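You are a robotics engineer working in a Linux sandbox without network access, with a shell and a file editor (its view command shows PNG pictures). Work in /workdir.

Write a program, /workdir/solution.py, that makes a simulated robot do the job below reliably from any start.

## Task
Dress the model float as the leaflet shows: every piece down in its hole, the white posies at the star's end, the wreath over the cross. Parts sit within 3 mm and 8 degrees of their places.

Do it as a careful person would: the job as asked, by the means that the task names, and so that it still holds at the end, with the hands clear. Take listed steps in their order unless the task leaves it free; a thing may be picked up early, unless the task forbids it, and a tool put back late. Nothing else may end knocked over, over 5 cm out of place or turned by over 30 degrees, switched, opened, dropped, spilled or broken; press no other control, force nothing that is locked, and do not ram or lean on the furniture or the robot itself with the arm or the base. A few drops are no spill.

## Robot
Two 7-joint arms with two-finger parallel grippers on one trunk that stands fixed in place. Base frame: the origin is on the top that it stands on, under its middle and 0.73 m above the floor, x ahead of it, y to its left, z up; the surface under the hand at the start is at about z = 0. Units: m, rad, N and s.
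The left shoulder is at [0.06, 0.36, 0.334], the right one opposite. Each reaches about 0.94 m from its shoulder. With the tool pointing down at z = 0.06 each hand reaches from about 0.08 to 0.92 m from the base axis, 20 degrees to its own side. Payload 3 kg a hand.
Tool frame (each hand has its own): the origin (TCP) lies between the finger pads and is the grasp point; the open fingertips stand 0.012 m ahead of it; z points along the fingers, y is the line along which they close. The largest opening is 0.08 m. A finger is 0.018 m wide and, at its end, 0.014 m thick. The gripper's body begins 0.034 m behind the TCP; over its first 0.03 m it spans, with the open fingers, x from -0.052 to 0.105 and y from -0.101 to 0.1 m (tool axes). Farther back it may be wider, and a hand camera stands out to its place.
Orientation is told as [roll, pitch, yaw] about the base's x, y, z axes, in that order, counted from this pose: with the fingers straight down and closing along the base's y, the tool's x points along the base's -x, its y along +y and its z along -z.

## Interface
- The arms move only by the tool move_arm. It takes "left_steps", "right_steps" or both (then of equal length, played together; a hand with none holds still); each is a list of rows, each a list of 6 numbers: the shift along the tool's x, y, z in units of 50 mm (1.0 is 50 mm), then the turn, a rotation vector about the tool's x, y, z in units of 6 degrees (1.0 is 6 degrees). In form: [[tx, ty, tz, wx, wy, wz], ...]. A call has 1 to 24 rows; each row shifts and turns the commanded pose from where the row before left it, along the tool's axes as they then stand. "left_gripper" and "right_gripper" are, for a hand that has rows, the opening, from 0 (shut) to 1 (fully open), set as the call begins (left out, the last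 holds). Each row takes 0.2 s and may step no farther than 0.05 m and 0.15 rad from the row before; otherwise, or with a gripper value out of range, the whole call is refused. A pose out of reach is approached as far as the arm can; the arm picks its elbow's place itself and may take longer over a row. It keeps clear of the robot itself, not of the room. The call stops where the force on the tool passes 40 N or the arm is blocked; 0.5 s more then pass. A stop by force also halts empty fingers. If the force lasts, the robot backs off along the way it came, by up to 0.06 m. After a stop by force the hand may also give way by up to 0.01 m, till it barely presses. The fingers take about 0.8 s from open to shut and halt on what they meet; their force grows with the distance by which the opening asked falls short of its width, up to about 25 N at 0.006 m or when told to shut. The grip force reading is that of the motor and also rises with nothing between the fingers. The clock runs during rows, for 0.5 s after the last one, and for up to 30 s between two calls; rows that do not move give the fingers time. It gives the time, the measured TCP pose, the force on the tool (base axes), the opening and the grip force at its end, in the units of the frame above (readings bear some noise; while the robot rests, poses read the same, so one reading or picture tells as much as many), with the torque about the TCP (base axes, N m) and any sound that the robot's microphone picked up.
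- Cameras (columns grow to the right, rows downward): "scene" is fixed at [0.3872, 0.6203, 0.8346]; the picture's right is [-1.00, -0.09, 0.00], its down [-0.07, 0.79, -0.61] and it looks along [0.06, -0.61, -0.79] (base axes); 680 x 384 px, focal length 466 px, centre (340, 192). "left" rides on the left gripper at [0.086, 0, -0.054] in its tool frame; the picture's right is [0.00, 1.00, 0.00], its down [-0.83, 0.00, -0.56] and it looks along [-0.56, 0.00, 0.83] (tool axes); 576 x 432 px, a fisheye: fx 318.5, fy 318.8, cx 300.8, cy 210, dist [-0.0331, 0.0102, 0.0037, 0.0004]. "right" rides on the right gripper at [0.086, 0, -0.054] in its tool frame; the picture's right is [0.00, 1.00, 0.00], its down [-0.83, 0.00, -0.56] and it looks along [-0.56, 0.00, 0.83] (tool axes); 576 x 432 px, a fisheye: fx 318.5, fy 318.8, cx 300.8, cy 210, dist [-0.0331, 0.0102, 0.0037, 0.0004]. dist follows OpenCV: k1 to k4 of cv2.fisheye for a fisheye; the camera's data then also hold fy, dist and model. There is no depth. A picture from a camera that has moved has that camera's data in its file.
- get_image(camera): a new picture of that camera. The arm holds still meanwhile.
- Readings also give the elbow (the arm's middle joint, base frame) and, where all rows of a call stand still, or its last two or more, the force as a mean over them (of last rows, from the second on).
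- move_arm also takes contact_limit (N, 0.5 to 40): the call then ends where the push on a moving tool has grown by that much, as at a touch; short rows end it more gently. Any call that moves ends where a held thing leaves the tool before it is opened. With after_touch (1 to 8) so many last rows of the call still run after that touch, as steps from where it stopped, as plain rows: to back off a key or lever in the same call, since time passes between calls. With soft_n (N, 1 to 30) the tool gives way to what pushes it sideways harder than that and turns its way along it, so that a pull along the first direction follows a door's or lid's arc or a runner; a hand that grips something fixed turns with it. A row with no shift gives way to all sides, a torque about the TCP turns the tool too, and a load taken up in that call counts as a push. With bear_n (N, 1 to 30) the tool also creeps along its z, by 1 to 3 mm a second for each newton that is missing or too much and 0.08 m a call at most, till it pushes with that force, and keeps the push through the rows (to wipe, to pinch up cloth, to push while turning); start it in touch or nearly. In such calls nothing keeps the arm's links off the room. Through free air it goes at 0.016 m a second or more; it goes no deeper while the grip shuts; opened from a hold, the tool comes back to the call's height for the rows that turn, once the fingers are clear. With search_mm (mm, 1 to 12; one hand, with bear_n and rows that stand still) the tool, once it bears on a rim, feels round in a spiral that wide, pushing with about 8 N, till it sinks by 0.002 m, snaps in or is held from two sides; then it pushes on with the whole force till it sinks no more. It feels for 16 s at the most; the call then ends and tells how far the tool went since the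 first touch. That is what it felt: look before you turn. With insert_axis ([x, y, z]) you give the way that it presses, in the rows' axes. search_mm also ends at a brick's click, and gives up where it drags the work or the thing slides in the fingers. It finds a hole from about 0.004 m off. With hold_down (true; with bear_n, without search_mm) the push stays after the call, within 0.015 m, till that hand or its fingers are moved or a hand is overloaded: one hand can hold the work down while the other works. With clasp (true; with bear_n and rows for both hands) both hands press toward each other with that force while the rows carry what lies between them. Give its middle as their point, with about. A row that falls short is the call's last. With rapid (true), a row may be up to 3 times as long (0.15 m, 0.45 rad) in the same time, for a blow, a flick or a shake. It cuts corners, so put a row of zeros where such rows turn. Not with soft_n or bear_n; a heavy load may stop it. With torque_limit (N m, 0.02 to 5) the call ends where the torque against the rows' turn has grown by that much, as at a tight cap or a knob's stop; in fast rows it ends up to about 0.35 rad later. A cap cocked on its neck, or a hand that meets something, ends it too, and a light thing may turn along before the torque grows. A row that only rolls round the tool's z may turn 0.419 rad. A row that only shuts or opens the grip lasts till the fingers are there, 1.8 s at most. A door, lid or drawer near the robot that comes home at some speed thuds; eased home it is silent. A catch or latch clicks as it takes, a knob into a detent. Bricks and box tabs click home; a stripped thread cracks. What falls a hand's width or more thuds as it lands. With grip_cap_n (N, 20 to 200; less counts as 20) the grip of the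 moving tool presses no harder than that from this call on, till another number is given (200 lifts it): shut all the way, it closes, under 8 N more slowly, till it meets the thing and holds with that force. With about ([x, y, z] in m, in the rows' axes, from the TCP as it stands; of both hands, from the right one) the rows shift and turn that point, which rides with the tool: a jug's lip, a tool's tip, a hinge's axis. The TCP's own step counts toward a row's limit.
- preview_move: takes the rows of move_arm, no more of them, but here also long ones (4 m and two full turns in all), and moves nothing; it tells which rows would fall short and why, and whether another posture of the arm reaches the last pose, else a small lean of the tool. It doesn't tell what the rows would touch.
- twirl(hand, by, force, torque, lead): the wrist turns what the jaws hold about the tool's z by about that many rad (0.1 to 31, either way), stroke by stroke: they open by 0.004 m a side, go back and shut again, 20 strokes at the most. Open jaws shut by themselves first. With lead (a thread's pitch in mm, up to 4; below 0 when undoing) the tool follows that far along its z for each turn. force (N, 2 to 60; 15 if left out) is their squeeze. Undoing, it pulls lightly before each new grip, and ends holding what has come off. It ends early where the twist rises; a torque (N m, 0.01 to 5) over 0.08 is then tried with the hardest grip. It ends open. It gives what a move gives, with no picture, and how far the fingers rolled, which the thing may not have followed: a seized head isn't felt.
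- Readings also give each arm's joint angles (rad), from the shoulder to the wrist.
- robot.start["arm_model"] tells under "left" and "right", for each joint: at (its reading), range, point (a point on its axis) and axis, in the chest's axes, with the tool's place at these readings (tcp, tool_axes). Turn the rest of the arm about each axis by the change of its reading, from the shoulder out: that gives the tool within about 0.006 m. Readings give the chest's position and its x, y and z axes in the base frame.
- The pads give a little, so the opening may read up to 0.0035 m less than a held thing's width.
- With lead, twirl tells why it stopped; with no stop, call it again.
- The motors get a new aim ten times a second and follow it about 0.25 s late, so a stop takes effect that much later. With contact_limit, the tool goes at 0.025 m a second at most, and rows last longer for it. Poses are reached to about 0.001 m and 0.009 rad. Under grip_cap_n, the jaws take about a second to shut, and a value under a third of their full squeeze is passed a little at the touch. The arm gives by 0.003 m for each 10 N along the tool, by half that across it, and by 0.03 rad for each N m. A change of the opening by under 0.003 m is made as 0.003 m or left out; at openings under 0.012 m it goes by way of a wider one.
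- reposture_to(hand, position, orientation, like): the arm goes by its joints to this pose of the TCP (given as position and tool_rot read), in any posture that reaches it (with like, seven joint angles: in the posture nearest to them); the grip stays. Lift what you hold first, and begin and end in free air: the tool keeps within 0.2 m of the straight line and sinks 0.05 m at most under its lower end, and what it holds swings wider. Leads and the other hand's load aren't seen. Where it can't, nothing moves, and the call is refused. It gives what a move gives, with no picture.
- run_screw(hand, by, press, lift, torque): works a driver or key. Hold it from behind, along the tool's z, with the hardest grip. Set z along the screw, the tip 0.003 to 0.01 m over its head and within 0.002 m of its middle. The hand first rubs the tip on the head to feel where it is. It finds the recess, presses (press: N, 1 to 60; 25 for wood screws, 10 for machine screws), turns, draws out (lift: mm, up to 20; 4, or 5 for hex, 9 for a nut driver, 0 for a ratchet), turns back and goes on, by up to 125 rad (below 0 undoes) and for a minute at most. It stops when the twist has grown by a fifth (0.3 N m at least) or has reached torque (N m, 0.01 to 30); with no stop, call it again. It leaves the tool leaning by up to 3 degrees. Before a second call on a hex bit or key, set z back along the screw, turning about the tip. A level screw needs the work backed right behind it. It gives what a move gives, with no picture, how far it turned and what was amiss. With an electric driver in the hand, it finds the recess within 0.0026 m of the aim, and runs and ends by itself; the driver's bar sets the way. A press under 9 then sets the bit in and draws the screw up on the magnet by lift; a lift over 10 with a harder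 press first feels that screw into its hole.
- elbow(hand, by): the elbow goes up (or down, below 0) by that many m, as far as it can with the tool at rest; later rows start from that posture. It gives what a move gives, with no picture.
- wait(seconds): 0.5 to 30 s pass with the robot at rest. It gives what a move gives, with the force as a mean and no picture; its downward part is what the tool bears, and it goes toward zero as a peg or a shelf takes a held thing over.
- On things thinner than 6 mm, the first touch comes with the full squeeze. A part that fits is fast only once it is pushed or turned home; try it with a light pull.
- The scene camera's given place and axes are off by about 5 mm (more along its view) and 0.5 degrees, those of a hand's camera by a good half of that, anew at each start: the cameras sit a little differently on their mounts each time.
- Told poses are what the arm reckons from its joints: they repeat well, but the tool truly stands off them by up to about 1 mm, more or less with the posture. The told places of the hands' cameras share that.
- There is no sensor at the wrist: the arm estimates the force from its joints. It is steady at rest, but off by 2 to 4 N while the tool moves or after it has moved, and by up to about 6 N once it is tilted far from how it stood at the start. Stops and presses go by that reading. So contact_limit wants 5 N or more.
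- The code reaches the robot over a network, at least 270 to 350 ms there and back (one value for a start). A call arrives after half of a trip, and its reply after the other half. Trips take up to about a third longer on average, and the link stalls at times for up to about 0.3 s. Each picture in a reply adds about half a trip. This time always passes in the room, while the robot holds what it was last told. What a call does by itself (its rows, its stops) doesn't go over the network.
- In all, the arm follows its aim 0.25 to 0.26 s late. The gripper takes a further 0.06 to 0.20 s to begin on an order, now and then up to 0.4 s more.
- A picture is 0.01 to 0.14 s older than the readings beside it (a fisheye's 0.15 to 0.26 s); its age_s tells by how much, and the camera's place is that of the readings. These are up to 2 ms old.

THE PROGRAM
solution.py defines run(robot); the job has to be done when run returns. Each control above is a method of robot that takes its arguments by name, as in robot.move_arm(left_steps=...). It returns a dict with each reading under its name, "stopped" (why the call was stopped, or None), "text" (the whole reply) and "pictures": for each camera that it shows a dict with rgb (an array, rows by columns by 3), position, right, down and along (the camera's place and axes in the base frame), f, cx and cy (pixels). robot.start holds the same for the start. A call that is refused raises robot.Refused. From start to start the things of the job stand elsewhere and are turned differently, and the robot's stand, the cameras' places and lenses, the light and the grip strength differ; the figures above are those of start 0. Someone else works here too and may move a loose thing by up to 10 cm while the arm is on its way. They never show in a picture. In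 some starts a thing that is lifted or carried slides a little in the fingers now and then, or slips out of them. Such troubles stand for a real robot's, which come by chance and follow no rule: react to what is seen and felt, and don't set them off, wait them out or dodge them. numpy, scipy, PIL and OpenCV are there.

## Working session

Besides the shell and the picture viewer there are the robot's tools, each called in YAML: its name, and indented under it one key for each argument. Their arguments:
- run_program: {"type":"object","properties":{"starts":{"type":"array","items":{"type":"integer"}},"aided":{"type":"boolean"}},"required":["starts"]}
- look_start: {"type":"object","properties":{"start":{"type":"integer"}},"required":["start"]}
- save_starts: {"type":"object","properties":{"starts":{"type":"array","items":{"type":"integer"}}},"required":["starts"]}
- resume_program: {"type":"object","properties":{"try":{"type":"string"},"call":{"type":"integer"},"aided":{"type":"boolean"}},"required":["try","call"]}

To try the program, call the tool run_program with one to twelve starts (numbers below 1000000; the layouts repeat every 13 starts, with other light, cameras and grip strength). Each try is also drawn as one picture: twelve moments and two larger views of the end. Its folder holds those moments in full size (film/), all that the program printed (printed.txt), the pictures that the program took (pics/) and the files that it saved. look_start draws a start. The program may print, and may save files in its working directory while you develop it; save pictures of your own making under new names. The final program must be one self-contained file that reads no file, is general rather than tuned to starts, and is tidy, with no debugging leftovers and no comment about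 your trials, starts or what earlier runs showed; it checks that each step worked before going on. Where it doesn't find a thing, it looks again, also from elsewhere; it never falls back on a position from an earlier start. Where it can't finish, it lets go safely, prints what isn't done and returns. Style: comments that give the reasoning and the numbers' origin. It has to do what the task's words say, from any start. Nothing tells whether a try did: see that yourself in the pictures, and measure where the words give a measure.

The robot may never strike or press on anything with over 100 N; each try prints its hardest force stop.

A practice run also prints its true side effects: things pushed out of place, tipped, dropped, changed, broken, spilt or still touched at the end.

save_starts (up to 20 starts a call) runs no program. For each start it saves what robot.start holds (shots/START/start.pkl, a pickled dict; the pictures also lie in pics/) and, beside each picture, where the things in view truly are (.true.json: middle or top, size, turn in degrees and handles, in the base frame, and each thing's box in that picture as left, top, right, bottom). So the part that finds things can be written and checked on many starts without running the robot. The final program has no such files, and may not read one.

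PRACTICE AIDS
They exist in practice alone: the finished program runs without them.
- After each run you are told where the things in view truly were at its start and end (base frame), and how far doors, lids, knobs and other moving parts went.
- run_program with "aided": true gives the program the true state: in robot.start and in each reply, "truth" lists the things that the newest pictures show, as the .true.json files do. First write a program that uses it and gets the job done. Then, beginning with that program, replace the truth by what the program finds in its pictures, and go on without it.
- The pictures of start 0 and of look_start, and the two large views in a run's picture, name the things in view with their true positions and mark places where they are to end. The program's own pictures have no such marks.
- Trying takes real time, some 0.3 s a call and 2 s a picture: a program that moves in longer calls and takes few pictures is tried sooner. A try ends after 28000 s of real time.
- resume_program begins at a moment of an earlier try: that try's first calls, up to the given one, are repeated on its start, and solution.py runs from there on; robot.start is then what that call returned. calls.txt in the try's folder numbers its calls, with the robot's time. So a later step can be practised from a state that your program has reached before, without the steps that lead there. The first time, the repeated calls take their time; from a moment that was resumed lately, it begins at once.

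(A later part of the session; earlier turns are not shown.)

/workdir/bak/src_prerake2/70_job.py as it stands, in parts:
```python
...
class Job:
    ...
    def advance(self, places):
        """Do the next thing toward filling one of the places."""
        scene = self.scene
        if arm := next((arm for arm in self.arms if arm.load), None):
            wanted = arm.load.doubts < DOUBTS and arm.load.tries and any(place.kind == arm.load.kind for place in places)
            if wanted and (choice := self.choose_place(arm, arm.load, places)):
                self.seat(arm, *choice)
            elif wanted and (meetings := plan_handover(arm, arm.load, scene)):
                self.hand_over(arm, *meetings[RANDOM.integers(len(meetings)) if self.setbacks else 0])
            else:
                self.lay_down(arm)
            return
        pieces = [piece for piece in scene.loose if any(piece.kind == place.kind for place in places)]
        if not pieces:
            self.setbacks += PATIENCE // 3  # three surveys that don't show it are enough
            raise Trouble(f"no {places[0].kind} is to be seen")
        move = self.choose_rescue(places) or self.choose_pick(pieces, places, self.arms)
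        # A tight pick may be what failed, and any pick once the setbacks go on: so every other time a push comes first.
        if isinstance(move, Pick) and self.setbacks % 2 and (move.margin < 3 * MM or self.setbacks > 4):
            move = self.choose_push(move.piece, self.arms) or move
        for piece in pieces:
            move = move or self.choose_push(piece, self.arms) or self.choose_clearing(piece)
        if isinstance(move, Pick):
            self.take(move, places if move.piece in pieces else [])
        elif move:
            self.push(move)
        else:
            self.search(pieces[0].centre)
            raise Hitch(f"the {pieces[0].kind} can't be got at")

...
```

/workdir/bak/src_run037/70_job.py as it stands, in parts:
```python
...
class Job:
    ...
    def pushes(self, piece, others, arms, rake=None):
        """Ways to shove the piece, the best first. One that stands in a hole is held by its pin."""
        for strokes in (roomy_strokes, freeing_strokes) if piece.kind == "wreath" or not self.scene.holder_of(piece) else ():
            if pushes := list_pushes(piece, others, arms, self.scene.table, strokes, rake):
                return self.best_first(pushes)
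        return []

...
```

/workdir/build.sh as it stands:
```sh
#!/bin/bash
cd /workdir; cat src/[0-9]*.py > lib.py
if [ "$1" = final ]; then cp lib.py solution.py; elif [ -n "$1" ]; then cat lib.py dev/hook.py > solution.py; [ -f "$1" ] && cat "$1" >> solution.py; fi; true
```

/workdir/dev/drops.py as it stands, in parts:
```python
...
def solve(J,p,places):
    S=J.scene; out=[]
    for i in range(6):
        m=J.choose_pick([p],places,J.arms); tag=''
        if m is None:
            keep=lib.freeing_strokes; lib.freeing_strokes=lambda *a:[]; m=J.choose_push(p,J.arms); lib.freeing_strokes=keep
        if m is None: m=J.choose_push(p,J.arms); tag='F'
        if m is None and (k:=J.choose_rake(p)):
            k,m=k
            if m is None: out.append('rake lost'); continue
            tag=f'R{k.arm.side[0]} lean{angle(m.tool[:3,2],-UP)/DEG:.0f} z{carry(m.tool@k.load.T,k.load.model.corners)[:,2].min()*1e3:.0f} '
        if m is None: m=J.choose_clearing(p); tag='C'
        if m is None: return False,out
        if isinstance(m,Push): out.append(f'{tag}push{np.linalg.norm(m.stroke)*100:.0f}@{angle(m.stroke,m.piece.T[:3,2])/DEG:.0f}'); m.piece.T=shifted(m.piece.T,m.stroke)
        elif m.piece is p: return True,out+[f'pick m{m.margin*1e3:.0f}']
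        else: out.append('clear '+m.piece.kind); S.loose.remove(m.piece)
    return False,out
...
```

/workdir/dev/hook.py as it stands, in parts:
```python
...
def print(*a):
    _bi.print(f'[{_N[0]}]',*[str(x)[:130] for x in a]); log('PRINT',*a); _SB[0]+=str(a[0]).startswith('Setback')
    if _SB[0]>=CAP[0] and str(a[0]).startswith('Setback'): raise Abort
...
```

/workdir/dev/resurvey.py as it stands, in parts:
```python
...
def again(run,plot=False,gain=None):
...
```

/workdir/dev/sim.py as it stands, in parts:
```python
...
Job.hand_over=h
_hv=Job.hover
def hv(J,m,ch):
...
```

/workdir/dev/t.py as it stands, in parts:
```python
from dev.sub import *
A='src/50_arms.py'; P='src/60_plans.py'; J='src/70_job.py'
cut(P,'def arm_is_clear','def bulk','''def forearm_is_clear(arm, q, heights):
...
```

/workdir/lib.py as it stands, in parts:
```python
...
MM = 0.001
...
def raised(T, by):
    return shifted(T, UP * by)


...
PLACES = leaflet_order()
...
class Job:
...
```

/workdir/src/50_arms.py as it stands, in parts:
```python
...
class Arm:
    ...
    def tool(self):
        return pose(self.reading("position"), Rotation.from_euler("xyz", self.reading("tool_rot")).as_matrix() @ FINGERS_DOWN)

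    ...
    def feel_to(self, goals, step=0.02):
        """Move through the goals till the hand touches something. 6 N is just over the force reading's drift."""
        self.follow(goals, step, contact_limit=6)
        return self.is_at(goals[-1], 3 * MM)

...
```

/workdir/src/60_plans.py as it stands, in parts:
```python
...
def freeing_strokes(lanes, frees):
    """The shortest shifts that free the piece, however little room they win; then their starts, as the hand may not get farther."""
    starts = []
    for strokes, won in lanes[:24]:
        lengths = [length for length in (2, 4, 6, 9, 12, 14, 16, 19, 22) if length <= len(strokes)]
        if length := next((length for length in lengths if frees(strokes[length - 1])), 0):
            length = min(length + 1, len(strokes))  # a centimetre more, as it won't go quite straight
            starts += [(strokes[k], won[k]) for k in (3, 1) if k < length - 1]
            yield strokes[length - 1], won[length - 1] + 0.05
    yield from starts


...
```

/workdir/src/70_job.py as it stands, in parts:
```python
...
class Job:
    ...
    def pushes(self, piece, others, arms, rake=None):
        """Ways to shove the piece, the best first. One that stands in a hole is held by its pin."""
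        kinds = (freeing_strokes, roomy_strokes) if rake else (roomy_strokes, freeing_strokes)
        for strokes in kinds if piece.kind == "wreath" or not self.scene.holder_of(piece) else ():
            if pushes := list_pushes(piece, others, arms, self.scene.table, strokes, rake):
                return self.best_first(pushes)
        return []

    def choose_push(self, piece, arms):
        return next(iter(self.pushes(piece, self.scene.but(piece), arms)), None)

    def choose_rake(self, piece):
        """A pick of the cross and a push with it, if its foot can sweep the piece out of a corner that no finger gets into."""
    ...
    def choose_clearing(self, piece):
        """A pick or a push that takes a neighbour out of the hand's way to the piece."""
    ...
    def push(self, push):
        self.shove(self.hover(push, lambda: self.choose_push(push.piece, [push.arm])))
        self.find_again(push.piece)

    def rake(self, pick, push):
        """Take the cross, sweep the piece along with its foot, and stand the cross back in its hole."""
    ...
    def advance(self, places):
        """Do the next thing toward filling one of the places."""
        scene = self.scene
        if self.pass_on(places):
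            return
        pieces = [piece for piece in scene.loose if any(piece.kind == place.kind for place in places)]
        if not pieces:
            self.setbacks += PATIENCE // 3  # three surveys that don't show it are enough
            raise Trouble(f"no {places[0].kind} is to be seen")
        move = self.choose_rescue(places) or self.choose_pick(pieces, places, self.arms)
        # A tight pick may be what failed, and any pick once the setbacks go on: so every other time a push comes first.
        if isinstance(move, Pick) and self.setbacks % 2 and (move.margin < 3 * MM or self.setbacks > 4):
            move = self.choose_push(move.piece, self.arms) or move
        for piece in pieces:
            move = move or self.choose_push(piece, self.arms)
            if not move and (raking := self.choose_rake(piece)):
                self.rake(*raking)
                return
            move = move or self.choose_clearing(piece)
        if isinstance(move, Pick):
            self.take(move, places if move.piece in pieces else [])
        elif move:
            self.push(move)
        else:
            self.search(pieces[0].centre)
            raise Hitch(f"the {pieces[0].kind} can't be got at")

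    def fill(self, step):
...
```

```bash
cd /workdir && sed -n 1,60p src/10_geometry.py; cat dev/drops0.txt | cut -c1-150; sleep 400; cat /tmp/a1.txt /tmp/a2.txt
```

```text
"""Dress the model float in the order of its leaflet.

The hand cameras find the float, the two boards and every piece by fitting
solid models of them to the pictures. Each piece is taken with a grip that
clears its neighbours, passed to the other hand if it lay on its side, measured
in the fingers, pushed into its hole and looked at again.

Lengths are metres, except in the models, which are written in millimetres.
A pose is a 4 x 4 matrix.
"""
import contextlib
import copy
import itertools

import cv2
import numpy as np
from scipy.spatial import ConvexHull
from scipy.spatial.transform import Rotation

MM = 0.001
DEG = np.pi / 180
UP = np.array([0.0, 0.0, 1.0])
OPEN = 0.08  # the largest opening
RANDOM = np.random.default_rng(0)
FINGERS_DOWN = np.diag([-1.0, 1.0, -1.0])  # the tool's axes at roll = pitch = yaw = 0


# ---------------------------------------------------------------- poses

def rot(vector):
    return Rotation.from_rotvec(vector).as_matrix()


def turn_of(matrix):
    return Rotation.from_matrix(matrix).as_rotvec()


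def unit(v):
    return v / (np.linalg.norm(v, axis=-1, keepdims=True) + 1e-12)


def pose(place=(0, 0, 0), axes=np.eye(3)):
    """One pose, or a stack of them if places or axes come as stacks."""
    place, axes = np.asarray(place, float), np.asarray(axes, float)
    out = np.zeros(np.broadcast_shapes(place.shape[:-1], axes.shape[:-2]) + (4, 4))
    out[..., :3, :3], out[..., :3, 3], out[..., 3, 3] = axes, place, 1
    return out


def flat_pose(x, y, z, yaw):
    return pose((x, y, z), rot(UP * yaw))


def inv(T):
    axes = np.swapaxes(T[..., :3, :3], -1, -2)
    return pose(-(axes @ T[..., :3, 3:])[..., 0], axes)


def carry(T, points):
    """The points, given in the frame T, in the frame that T is given in."""
ok   0 t84 v156 lantern [523. 173.] ['Fpush3@15', 'pick m6'] 7s
FAIL 1 t80 v69 candlestick [108. 255.] [] 123s
ok   2 t83 v87 white posy [204. 285.] ['pick m5'] 2s
FAIL 3 t93 v46 knocker [536. -91.] [] 24s
ok   4 t96 v143 candlestick [269.  26.] ['pick m2'] 2s
ok   5 103 v216 lantern [ 59. 166.] ['pick m9'] 1s
ok   6 100 v84 candlestick [258.  42.] ['pick m3'] 2s
ok   7 t88 v190 lantern [ 90. 173.] ['pick m5'] 3s
ok   8 103 v105 white posy [335. 122.] ['pick m5'] 2s
ok   9 103 v210 lantern [176.  18.] ['pick m2'] 1s
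ok   10 t87 v203 lantern [158. -30.] ['pick m3'] 1s
ok   11 t83 v54 candlestick [ 400. -185.] ['pick m3'] 2s
FAIL 12 t83 v202 taper [ 449. -138.] [] 46s
ok   13 101 v155 lantern [ 425. -220.] ['pick m5'] 2s
ok   14 t84 v115 pink posy [ 795. -156.] ['pick m9'] 1s
FAIL 15 103 v219 lantern [130. 308.] [] 121s
ok   16 t93 v48 knocker [ 760. -117.] ['pick m5'] 1s
ok   17 103 v226 lantern [63. 56.] ['pick m5'] 2s
FAIL 18 t96 v118 candlestick [326.  67.] [] 30s
ok   19 t84 v174 taper [412. 241.] ['pick m9'] 1s
ok   20 101 v195 lantern [112.  77.] ['push9@165', 'pick m9'] 5s
FAIL 21 t99 v59 knocker [527. -98.] ['clear taper'] 37s
ok   22 t86 v111 pink posy [ 465. -133.] ['pick m2'] 1s
FAIL 23 t83 v168 lantern [268.  30.] [] 29s
ok   24 t93 v143 white posy [ 675. -264.] ['pick m3'] 1s
ok   25 100 v55 candlestick [526. -84.] ['pick m2'] 2s
ok   26 t87 v176 lantern [156.  42.] ['push9@178', 'pick m6'] 8s
ok   27 101 v67 candlestick [295.  25.] ['clear taper', 'pick m2'] 39s
ok   28 t96 v211 lantern [ 483. -317.] ['pick m9'] 1s
FAIL 29 t93 v224 taper [499.  88.] [] 71s
FAIL 30 t93 v114 candlestick [142. 328.] [] 107s
ok   31 t87 v169 white posy [ 83. 235.] ['pick m3'] 2s
FAIL 32 t88 v103 candlestick [152. 397.] [] 115s
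ok   33 t96 v150 white posy [392. 257.] ['pick m9'] 1s
FAIL 34 t87 v215 taper [ 331. -141.] [] 52s
ok   35 t83 v95 white posy [557. -83.] ['Fpush2@171', 'pick m5'] 15s
FAIL 36 t88 v204 taper [539. -44.] [] 41s
FAIL 37 101 v165 lantern [310.  62.] [] 20s
ok   38 t96 v127 candlestick [734. -83.] ['pick m6'] 1s
ok   39 t99 v162 white posy [ 789. -147.] ['pick m6'] 1s
FAIL 40 t88 v213 taper [363. 122.] [] 20s
FAIL 41 t93 v182 lantern [327. 100.] [] 29s
FAIL 42 100 v186 taper [333.  76.] [] 49s
ok   43 100 v134 lantern [ 446. -353.] ['pick m3'] 1s
ok   44 100 v55 candlestick [ 437. -353.] ['Fpush2@176', 'pick m2'] 34s
ok   45 103 v218 lantern [41. 65.] ['pick m2'] 2s
FAIL 46 t83 v210 taper [ 467. -149.] [] 11s
ok   47 100 v150 lantern [ 520. -324.] ['push9@178', 'pick m9'] 7s
ok   48 t88 v146 pink posy [ 524. -105.] ['clear taper', 'pick m2'] 12s
('037_start10', 103, 'lantern', (0.556, -0.067)) (False, ['Rl lean25 z3 push4@15', 'Fpush2@17']) [591. -18.  13.] 76s
('037_start8', 84, 'white posy', (0.561, -0.057)) (False, []) [560. -55.  12.] 16s
('037_start4', 100, 'white posy', (0.302, 0.044)) (False, ['Rl lean5 z2 push2@10', 'Rl lean20 z2 push2@10', 'Rl lean1 z1 push2@10', 'Rl lean30 z2 push2@10', 'Rl lean34 z1 push2@10', 'Rl lean30 z1 push2@9']) [381. 135.  12.] 167s
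('037_start8', 63, 'white posy', (0.478, -0.112)) (True, ['clear taper', 'clear lantern', 'clear knocker', 'pick m2']) [ 478. -112.   12.] 74s
032_start5810
  push lantern right [-36. -34.   0.] tip z 0.01 25s
  pick lantern r foot2 m9.0 tilt13 pitch75 1s
033_start7771
  push lantern left [-11. -17.   0.] tip z 0.017 14s
  push lantern left [-18. -24.   0.] tip z 0.018 12s
  pick lantern l foot2 m6.0 tilt8 pitch90 1s
ok   1 t80 v69 candlestick [108. 255.] ['Rl lean52 z1 push2@75', 'Rl lean42 z2 push15@90', 'pick m5'] 82s
ok   15 103 v219 lantern [130. 308.] ['Rl lean54 z6 push13@165', 'pick m9'] 97s
ok   29 t93 v224 taper [499.  88.] ['Rl lean37 z1 push10@0', 'pick m9'] 63s
ok   30 t93 v114 candlestick [142. 328.] ['Rl lean45 z2 push2@142', 'Rl lean49 z2 push2@142', 'Rl lean57 z1 push15@172', 'pick m9'] 266s
ok   3 t93 v46 knocker [536. -91.] ['Rl lean22 z2 push17@7', 'pick m9'] 15s
ok   12 t83 v202 taper [ 449. -138.] ['Rl lean10 z2 push20@165', 'pick m9'] 39s
ok   18 t96 v118 candlestick [326.  67.] ['Rl lean25 z3 push15@4', 'pick m9'] 51s
ok   21 t99 v59 knocker [527. -98.] ['Rl lean28 z1 push17@7', 'pick m6'] 28s
ok   23 t83 v168 lantern [268.  30.] ['Rl lean1 z2 push20@165', 'pick m9'] 41s
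ok   34 t87 v215 taper [ 331. -141.] ['Rl lean21 z1 push14@7', 'Fpush2@68', 'Fpush2@8', 'Fpush5@53', 'pick m5'] 143s
ok   36 t88 v204 taper [539. -44.] ['Rl lean1 z1 push22@168', 'pick m6'] 41s
FAIL 37 101 v165 lantern [310.  62.] [] 53s
FAIL 40 t88 v213 taper [363. 122.] [] 54s
FAIL 41 t93 v182 lantern [327. 100.] ['Rl lean16 z1 push17@165'] 163s
FAIL 46 t83 v210 taper [ 467. -149.] [] 35s
```

```bash
cd /workdir && export OMP_NUM_THREADS=1 OPENBLAS_NUM_THREADS=1; pkill -f "dev.drops s 1 15" ; python - <<'EOF'
from dev.sub import *
f='src/60_plans.py'
sub(f,'starts += [(strokes[k], won[k]) for k in (3, 1) if k < length - 1]','starts += [(strokes[k], won[k] + 0.05 * k / length) for k in (11, 7, 3, 1) if k < length - 1]')
f='src/70_job.py'
sub(f,'''        kinds = (freeing_strokes, roomy_strokes) if rake else (roomy_strokes, freeing_strokes)
        for strokes in kinds if''','''        for strokes in (roomy_strokes, freeing_strokes) if''')
EOF
./build.sh; grep -n "in (roomy_strokes" src/70_job.py; grep -n "starts +=" src/60_plans.py; pgrep -af dev.drops
```

```text
273:        for strokes in (roomy_strokes, freeing_strokes) if piece.kind == "wreath" or not self.scene.holder_of(piece) else ():
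504:            starts += [(strokes[k], won[k] + 0.05 * k / length) for k in (11, 7, 3, 1) if k < length - 1]
```

```bash
cd /workdir && export OMP_NUM_THREADS=1 OPENBLAS_NUM_THREADS=1; (nohup sh -c 'python -m dev.y3 0 2; python -m dev.z3;  python -m dev.drops s 30' > /tmp/a1.txt 2>&1 &); (nohup python -m dev.drops s 1 0 20 26 35 44 47 48 27 3 18 42 > /tmp/a2.txt 2>&1 &) ; grep -h "Setback" runs/036_*/printed.txt runs/030_*/printed.txt runs/029_*/printed.txt runs/028_*/printed.txt | sed 's/^\[[0-9]*\] //' | cut -c1-90 | sort | uniq -c | sort -rn | head -40; sleep 540; cat /tmp/a1.txt /tmp/a2.txt
```

```text
     60 Setback: the lantern can't be got at.
      6 Setback: the candlestick isn't where the right hand should hold it.
      6 Setback: no white posy is to be seen.
      5 Setback: the right hand can't reach its aim.
      4 Setback: the mound doesn't go into its place.
      3 Setback: the right hand didn't get to its aim: stopped in row 3 (right hand): the held thi
      3 Setback: the right hand didn't get to its aim: stopped (right hand): the held thing left t
      3 Setback: the hands met.
      2 Setback: the taper has slipped out of the fingers.
      2 Setback: the taper doesn't go into its place.
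      2 Setback: the left hand can't get there from its posture.
      2 Setback: the lantern isn't where the right hand should hold it.
      2 Setback: the knocker doesn't go into its place.
      2 Setback: the hand met something on its way to the mound.
      2 Setback: the float isn't where it was.
      1 Setback: the wreath isn't where it was.
      1 Setback: the white posy isn't where it was.
      1 Setback: the white posy doesn't go into its place.
      1 Setback: the right hand didn't get to its aim: stopped in row 4 (right hand): the held thi
      1 Setback: the right hand didn't get to its aim: stopped in row 12 (right hand): the held th
      1 Setback: the right hand didn't get to its aim: stopped in row 1 (right hand): the held thi
      1 Setback: the right hand didn't get to its aim: stopped (right hand): the force on the tool
      1 Setback: the right hand can't get there from its posture.
      1 Setback: the right arm has no free way.
      1 Setback: the lantern isn't where it was.
      1 Setback: the lantern has slipped out of the fingers.
      1 Setback: the lantern doesn't go into its place.
      1 Setback: the knocker isn't where the right hand should hold it.
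      1 Setback: the knocker isn't where it was.
      1 Setback: the knocker has slipped out of the fingers.
      1 Setback: the candlestick isn't where it was.
      1 Setback: the candlestick has slipped out of the fingers.
      1 Setback: the candlestick didn't stay in its place.
      1 Setback: the board isn't where it was.
      1 Setback: seen from near by, the lantern can't be got at.
('037_start10', 103, 'lantern', (0.556, -0.067)) (True, ['Rl lean29 z2 push12@15', 'pick m2']) [625.  32.  13.] 27s
('037_start4', 100, 'white posy', (0.302, 0.044)) (True, ['Rl lean27 z1 push8@10', 'Rl lean22 z1 push4@10', 'Rl lean23 z2 push10@9', 'pick m9']) [447. 210.  12.] 88s
032_start5810
  push lantern right [-36. -34.   0.] tip z 0.01 25s
  pick lantern r foot2 m9.0 tilt13 pitch75 1s
033_start7771
  push lantern left [-11. -17.   0.] tip z 0.017 14s
  push lantern left [-18. -24.   0.] tip z 0.018 11s
  pick lantern l foot2 m6.0 tilt8 pitch90 1s
ok   30 t93 v114 candlestick [142. 328.] ['Rl lean49 z2 push12@157', 'Fpush4@53', 'pick m5'] 138s
ok   1 t80 v69 candlestick [108. 255.] ['Rl lean49 z4 push2@83', 'Rl lean46 z11 push12@90', 'pick m2'] 89s
ok   0 t84 v156 lantern [523. 173.] ['pick m2'] 2s
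ok   20 101 v195 lantern [112.  77.] ['push9@165', 'pick m9'] 4s
ok   26 t87 v176 lantern [156.  42.] ['push9@178', 'pick m6'] 7s
ok   35 t83 v95 white posy [557. -83.] ['Fpush9@175', 'pick m5'] 16s
ok   44 100 v55 candlestick [ 437. -353.] ['Fpush2@172', 'pick m5'] 33s
ok   47 100 v150 lantern [ 520. -324.] ['push9@178', 'pick m9'] 7s
ok   48 t88 v146 pink posy [ 524. -105.] ['Rl lean37 z6 push13@150', 'pick m5'] 22s
ok   27 101 v67 candlestick [295.  25.] ['Fpush9@172', 'pick m3'] 31s
ok   3 t93 v46 knocker [536. -91.] ['Rl lean23 z2 push17@7', 'pick m9'] 18s
ok   18 t96 v118 candlestick [326.  67.] ['pick m2'] 2s
ok   42 100 v186 taper [333.  76.] ['Rl lean5 z1 push17@172', 'Fpush2@75', 'Fpush7@83', 'pick m9'] 98s
```

```bash
cd /workdir && export OMP_NUM_THREADS=1 OPENBLAS_NUM_THREADS=1; grep -c "choose_clearing" runs/0{19,2,36}*/log.txt | grep -v ":0"; python - <<'EOF'
from dev.sub import *
sub('dev/sim.py',"_hv=Job.hover","""_rk=Job.rake
def rk(J,*a): print('   RAKE',a[1].piece.kind); _rk(J,*a)
Job.rake=rk
_pu=Job.push
def pu(J,m): print('   PUSH',m.piece.kind,(m.stroke*1e3).round()); _pu(J,m)
Job.push=pu
_hv=Job.hover""")
sub('src/10_geometry.py','''in the fingers, pushed into its hole and looked at again.
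''','''in the fingers, pushed into its hole and looked at again. One that lies where
no grip fits is first shoved into the open.
''')
EOF
./build.sh; (nohup python -m dev.sim 6 0 1 3 4 5 7 > /tmp/a1.txt 2>&1 &); (nohup python -m dev.sim 10 11 22 12 2 8 > /tmp/a2.txt 2>&1 &); sleep 560; cat /tmp/a1.txt /tmp/a2.txt | grep -v handover
```

```text
runs/020_start61/log.txt:1
runs/021_start74/log.txt:2
runs/022_start87/log.txt:1
runs/025_start100/log.txt:2
runs/025_start97/log.txt:2
runs/025_start99/log.txt:6
runs/036_start1361/log.txt:1
6 missing lantern
start 6
   RESCUE Pick white posy [299.  72.  27.] r head45 m3.0 tilt18 pitch65 
   MOVED white posy [ 570. -460.    0.] tilt 85
Setback: no lantern is to be seen.
Setback: no lantern is to be seen.
Setback: no lantern is to be seen.
Setback: no lantern is to be seen.
Setback: no lantern is to be seen.
Setback: no lantern is to be seen.
Not in place: lantern.
6 robot t 1434 calls 479 repostures 190 cpu 90
start 0
The float is dressed.
0 robot t 972 calls 325 repostures 74 cpu 77
start 1
   MOVED white posy [ 570. -420.    0.] tilt 85
The float is dressed.
1 robot t 1032 calls 357 repostures 91 cpu 83
start 3
The float is dressed.
3 robot t 1069 calls 367 repostures 95 cpu 81
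start 4
The float is dressed.
4 robot t 964 calls 323 repostures 77 cpu 77
start 5
   RESCUE Push knocker [547. -67.   9.]  
   PUSH knocker [61. 52.  0.]
   MOVED knocker [611.  -4.   0.] tilt 97
The float is dressed.
5 robot t 1082 calls 372 repostures 105 cpu 109
start 10
   MOVED pink posy [ 550. -440.    0.] tilt 85
   PUSH lantern [-77. -47.   0.]
   MOVED lantern [ 57. 164.   0.] tilt 88
The float is dressed.
10 robot t 1162 calls 399 repostures 122 cpu 95
start 11
The float is dressed.
11 robot t 980 calls 336 repostures 87 cpu 83
start 22
   PUSH lantern [-47. -37.   0.]
   MOVED lantern [ 43. 160.   0.] tilt 88
The float is dressed.
22 robot t 1068 calls 368 repostures 97 cpu 90
start 12
   PUSH lantern [-78. -45.   0.]
   MOVED lantern [ 44. 159.   0.] tilt 88
The float is dressed.
12 robot t 1105 calls 378 repostures 104 cpu 98
start 2
The float is dressed.
2 robot t 1093 calls 384 repostures 113 cpu 85
start 8
The float is dressed.
8 robot t 993 calls 337 repostures 85 cpu 81
```

```bash
cd /workdir && sleep 200; cat /tmp/a1.txt /tmp/a2.txt | grep -v handover | tail -40; pgrep -af dev.sim; python -m pyflakes lib.py 2>&1 | head; awk 'length>140' lib.py | wc -l; grep -n -i -E "open\(|pickle|imwrite|start [0-9]|trial|earlier run|debug|truth|TODO" lib.py
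```

```text
The float is dressed.
3 robot t 1069 calls 367 repostures 95 cpu 81
start 4
The float is dressed.
4 robot t 964 calls 323 repostures 77 cpu 77
start 5
   RESCUE Push knocker [547. -67.   9.]  
   PUSH knocker [61. 52.  0.]
   MOVED knocker [611.  -4.   0.] tilt 97
The float is dressed.
5 robot t 1082 calls 372 repostures 105 cpu 109
start 7
   MOVED white posy [ 590. -440.    0.] tilt 85
The float is dressed.
7 robot t 1013 calls 349 repostures 90 cpu 86
start 10
   MOVED pink posy [ 550. -440.    0.] tilt 85
   PUSH lantern [-77. -47.   0.]
   MOVED lantern [ 57. 164.   0.] tilt 88
The float is dressed.
10 robot t 1162 calls 399 repostures 122 cpu 95
start 11
The float is dressed.
11 robot t 980 calls 336 repostures 87 cpu 83
start 22
   PUSH lantern [-47. -37.   0.]
   MOVED lantern [ 43. 160.   0.] tilt 88
The float is dressed.
22 robot t 1068 calls 368 repostures 97 cpu 90
start 12
   PUSH lantern [-78. -45.   0.]
   MOVED lantern [ 44. 159.   0.] tilt 88
The float is dressed.
12 robot t 1105 calls 378 repostures 104 cpu 98
start 2
The float is dressed.
2 robot t 1093 calls 384 repostures 113 cpu 85
start 8
The float is dressed.
8 robot t 993 calls 337 repostures 85 cpu 81
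python3.13: No module named pyflakes
3
```

```bash
cd /workdir && for r in 036_start1361 025_start100 022_start87 021_start74; do echo == $r; grep -n -B3 -A1 "choose_clearing" runs/$r/log.txt | cut -c1-200; n=$(grep -n choose_clearing runs/$r/log.txt | head -1 | cut -d: -f1); head -$n runs/$r/log.txt | grep " look " | tail -1; done; awk 'length>140 {print FILENAME": "FNR": "$0}' src/*.py
```

```text
== 036_start1361
502-      fit shows candlestick n159 s0.75 w0.76 d[-0.9  0.2  0. ] r[ 0.2  0.6 -0.2] 
503-  chose  2.5s
504-  chose  53.9s
505:> choose_clearing candlestick[130. 264.  11.]
506-  chose  1.7s
    [287] look left v083
== 025_start100
452-      fit shows candlestick n158 s0.76 w0.76 d[ 0.6 -0.2  0. ] r[ 0.4 -0.2 -0.6] 
453-  chose  2.7s
454-  chose  10.5s
455:> choose_clearing candlestick[130. 263.  11.]
456-  chose <lantern [215. 152.  53.] right head50 m9.0 tilt20 op35 sk0 ptilt0> 1.0s
--
516-  searched: missing {} ['lantern[ 433. -478.   13.] 0.50']
517-  chose  2.5s
518-  chose  10.3s
519:> choose_clearing candlestick[130. 264.  11.]
520-  chose  2.3s
    [247] look left v074
== 022_start87
579-      fit shows candlestick n151 s0.73 w0.73 d[ 0.3 -0.6  0. ] r[-0.5 -0.6 -0.8] 
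580-  chose  2.5s
581-  chose  9.9s
582:> choose_clearing candlestick[130. 265.  11.]
583-  chose  2.1s
    [351] look left v101
== 021_start74
457-      fit shows candlestick n143 s0.69 w0.69 d[ 0.7 -0.   0. ] r[-0.4 -0.8 -0.1] 
458-  chose  2.2s
459-  chose  9.4s
460:> choose_clearing candlestick[129. 263.  11.]
461-  chose <lantern [215. 153.  53.] right head50 m9.0 tilt20 op35 sk0 ptilt0> 1.0s
--
525-  searched: missing {} ['lantern[ 524. -443.   13.] 0.41']
526-  chose  2.3s
527-  chose  9.4s
528:> choose_clearing candlestick[130. 264.  11.]
529-  chose  2.1s
    [254] look left v074
src/47_finding.py: 160:     for count, spread, every in ((40, 0.025, 8), (20, 0.025, 5), (10, 0.025, 3), (6, 0.015, 2), (4, 0.012, 2), (3, 0.008, 1), (2, 0.005, 1)):
src/50_arms.py: 108:         forearm = [p[4] - along * back + a[5] * side for back, side in ((0, 0), (0, 0.072), (0.08, 0.062), (0.16, 0.03), (0.23, 0), (0.3, 0))]
src/70_job.py: 488:             arm.feel_to([raised(tool, max(depth + 4 * MM, arm.tool[2, 3] - tool[2, 3])), raised(tool, lift)], step=0.02 if lift > 0 else 0.004)
```

```bash
cd /workdir && export OMP_NUM_THREADS=1 OPENBLAS_NUM_THREADS=1; python - <<'EOF'
from dev.sub import *
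f='src/70_job.py'
sub(f,'''            move = move or self.choose_push(piece, self.arms)
            if not move and (raking := self.choose_rake(piece)):
                self.rake(*raking)
                return
            move = move or self.choose_clearing(piece)
''','''            move = move or self.choose_push(piece, self.arms) or self.choose_clearing(piece)
''')
sub(f,'''            self.push(move)
        else:
''','''            self.push(move)
        elif raking := next(filter(None, map(self.choose_rake, pieces)), None):
            self.rake(*raking)
        else:
''')
sub(f,'''            arm.feel_to([raised(tool, max(depth + 4 * MM, arm.tool[2, 3] - tool[2, 3])), raised(tool, lift)], step=0.02 if lift > 0 else 0.004)
''','''            above = raised(tool, max(depth + 4 * MM, arm.tool[2, 3] - tool[2, 3]))
            arm.feel_to([above, raised(tool, lift)], step=0.02 if lift > 0 else 0.004)
''')
sub('src/50_arms.py','''        forearm = [p[4] - along * back + a[5] * side for back, side in ((0, 0), (0, 0.072), (0.08, 0.062), (0.16, 0.03), (0.23, 0), (0.3, 0))]
''','''        forearm = [p[4] - along * back + a[5] * side
                   for back, side in ((0, 0), (0, 0.072), (0.08, 0.062), (0.16, 0.03), (0.23, 0), (0.3, 0))]
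''')
sub('src/47_finding.py','''(10, 0.025, 3), (6, 0.015, 2), (4, 0.012, 2),''','''(10, 0.025, 3), (6, 0.015, 2),
                                 (4, 0.012, 2),''')
s=open('dev/drops.py').read()
c="        if m is None: m=J.choose_clearing(p); tag='C'\n"
s=s.replace(c,'').replace("        if m is None and (k:=",c+"        if m is None and (k:=").replace('range(6)','range(9)')
open('dev/drops.py','w').write(s)
EOF
./build.sh; cat > dev/y5.py <<'EOF'
from dev.y1 import *
from dev.drops import solve
for run,n in (('036_start1361',83),('025_start100',74),('022_start87',101),('021_start74',74)):
    J,p=get(run,n,'candlestick',(.13,.264)); t=time.time(); print(run,solve(J,p,[q for q in PLACES if q.kind==p.kind and q not in J.scene.seated]),'%.0fs'%(time.time()-t),flush=True)
EOF
(nohup sh -c 'python -m dev.y5; python -m dev.y3 0 2' > /tmp/a1.txt 2>&1 &); (nohup python -m dev.drops s 3 12 21 23 29 36 48 34 > /tmp/a2.txt 2>&1 &) ; sleep 575; cat /tmp/a1.txt /tmp/a2.txt
```

```text
036_start1361 (True, ['clear lantern', 'Cpush9@15', 'pick m5']) 59s
025_start100 (True, ['clear lantern', 'Cpush8@15', 'pick m5']) 59s
022_start87 (True, ['Cpush9@15', 'pick m2']) 32s
021_start74 (True, ['clear lantern', 'pick m2']) 35s
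('037_start10', 103, 'lantern', (0.556, -0.067)) (True, ['Rl lean32 z4 push12@15', 'pick m2']) [625.  32.  13.] 44s
('037_start4', 100, 'white posy', (0.302, 0.044)) (True, ['Rl lean20 z1 push4@10', 'Rl lean32 z3 push4@10', 'clear taper', 'clear taper', 'pick m2']) [354. 105.  12.] 138s
ok   3 t93 v46 knocker [536. -91.] ['Rl lean34 z2 push17@11', 'pick m9'] 27s
ok   12 t83 v202 taper [ 449. -138.] ['Rl lean22 z2 push22@165', 'pick m9'] 48s
ok   21 t99 v59 knocker [527. -98.] ['clear taper', 'Rl lean26 z1 push17@7', 'pick m6'] 63s
ok   23 t83 v168 lantern [268.  30.] ['Rl lean28 z4 push12@165', 'Fpush9@165', 'pick m6'] 90s
ok   29 t93 v224 taper [499.  88.] ['Fpush9@0', 'pick m6'] 42s
ok   36 t88 v204 taper [539. -44.] ['Rl lean1 z1 push22@168', 'pick m6'] 57s
ok   48 t88 v146 pink posy [ 524. -105.] ['clear taper', 'pick m2'] 17s
ok   34 t87 v215 taper [ 331. -141.] ['Rl lean22 z2 push14@7', 'Fpush2@68', 'push2@8', 'Fpush5@53', 'Fpush3@170', 'pick m6'] 167s
```

```bash
cd /workdir && ./build.sh final && cp -r src bak/src_run038 && cp solution.py bak/solution_run038.py && python -c "import solution" && df -h /workdir | tail -1; du -sh runs
```

```text
/dev/vda        252G   11G   71G  14% /
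9.4G	runs
```

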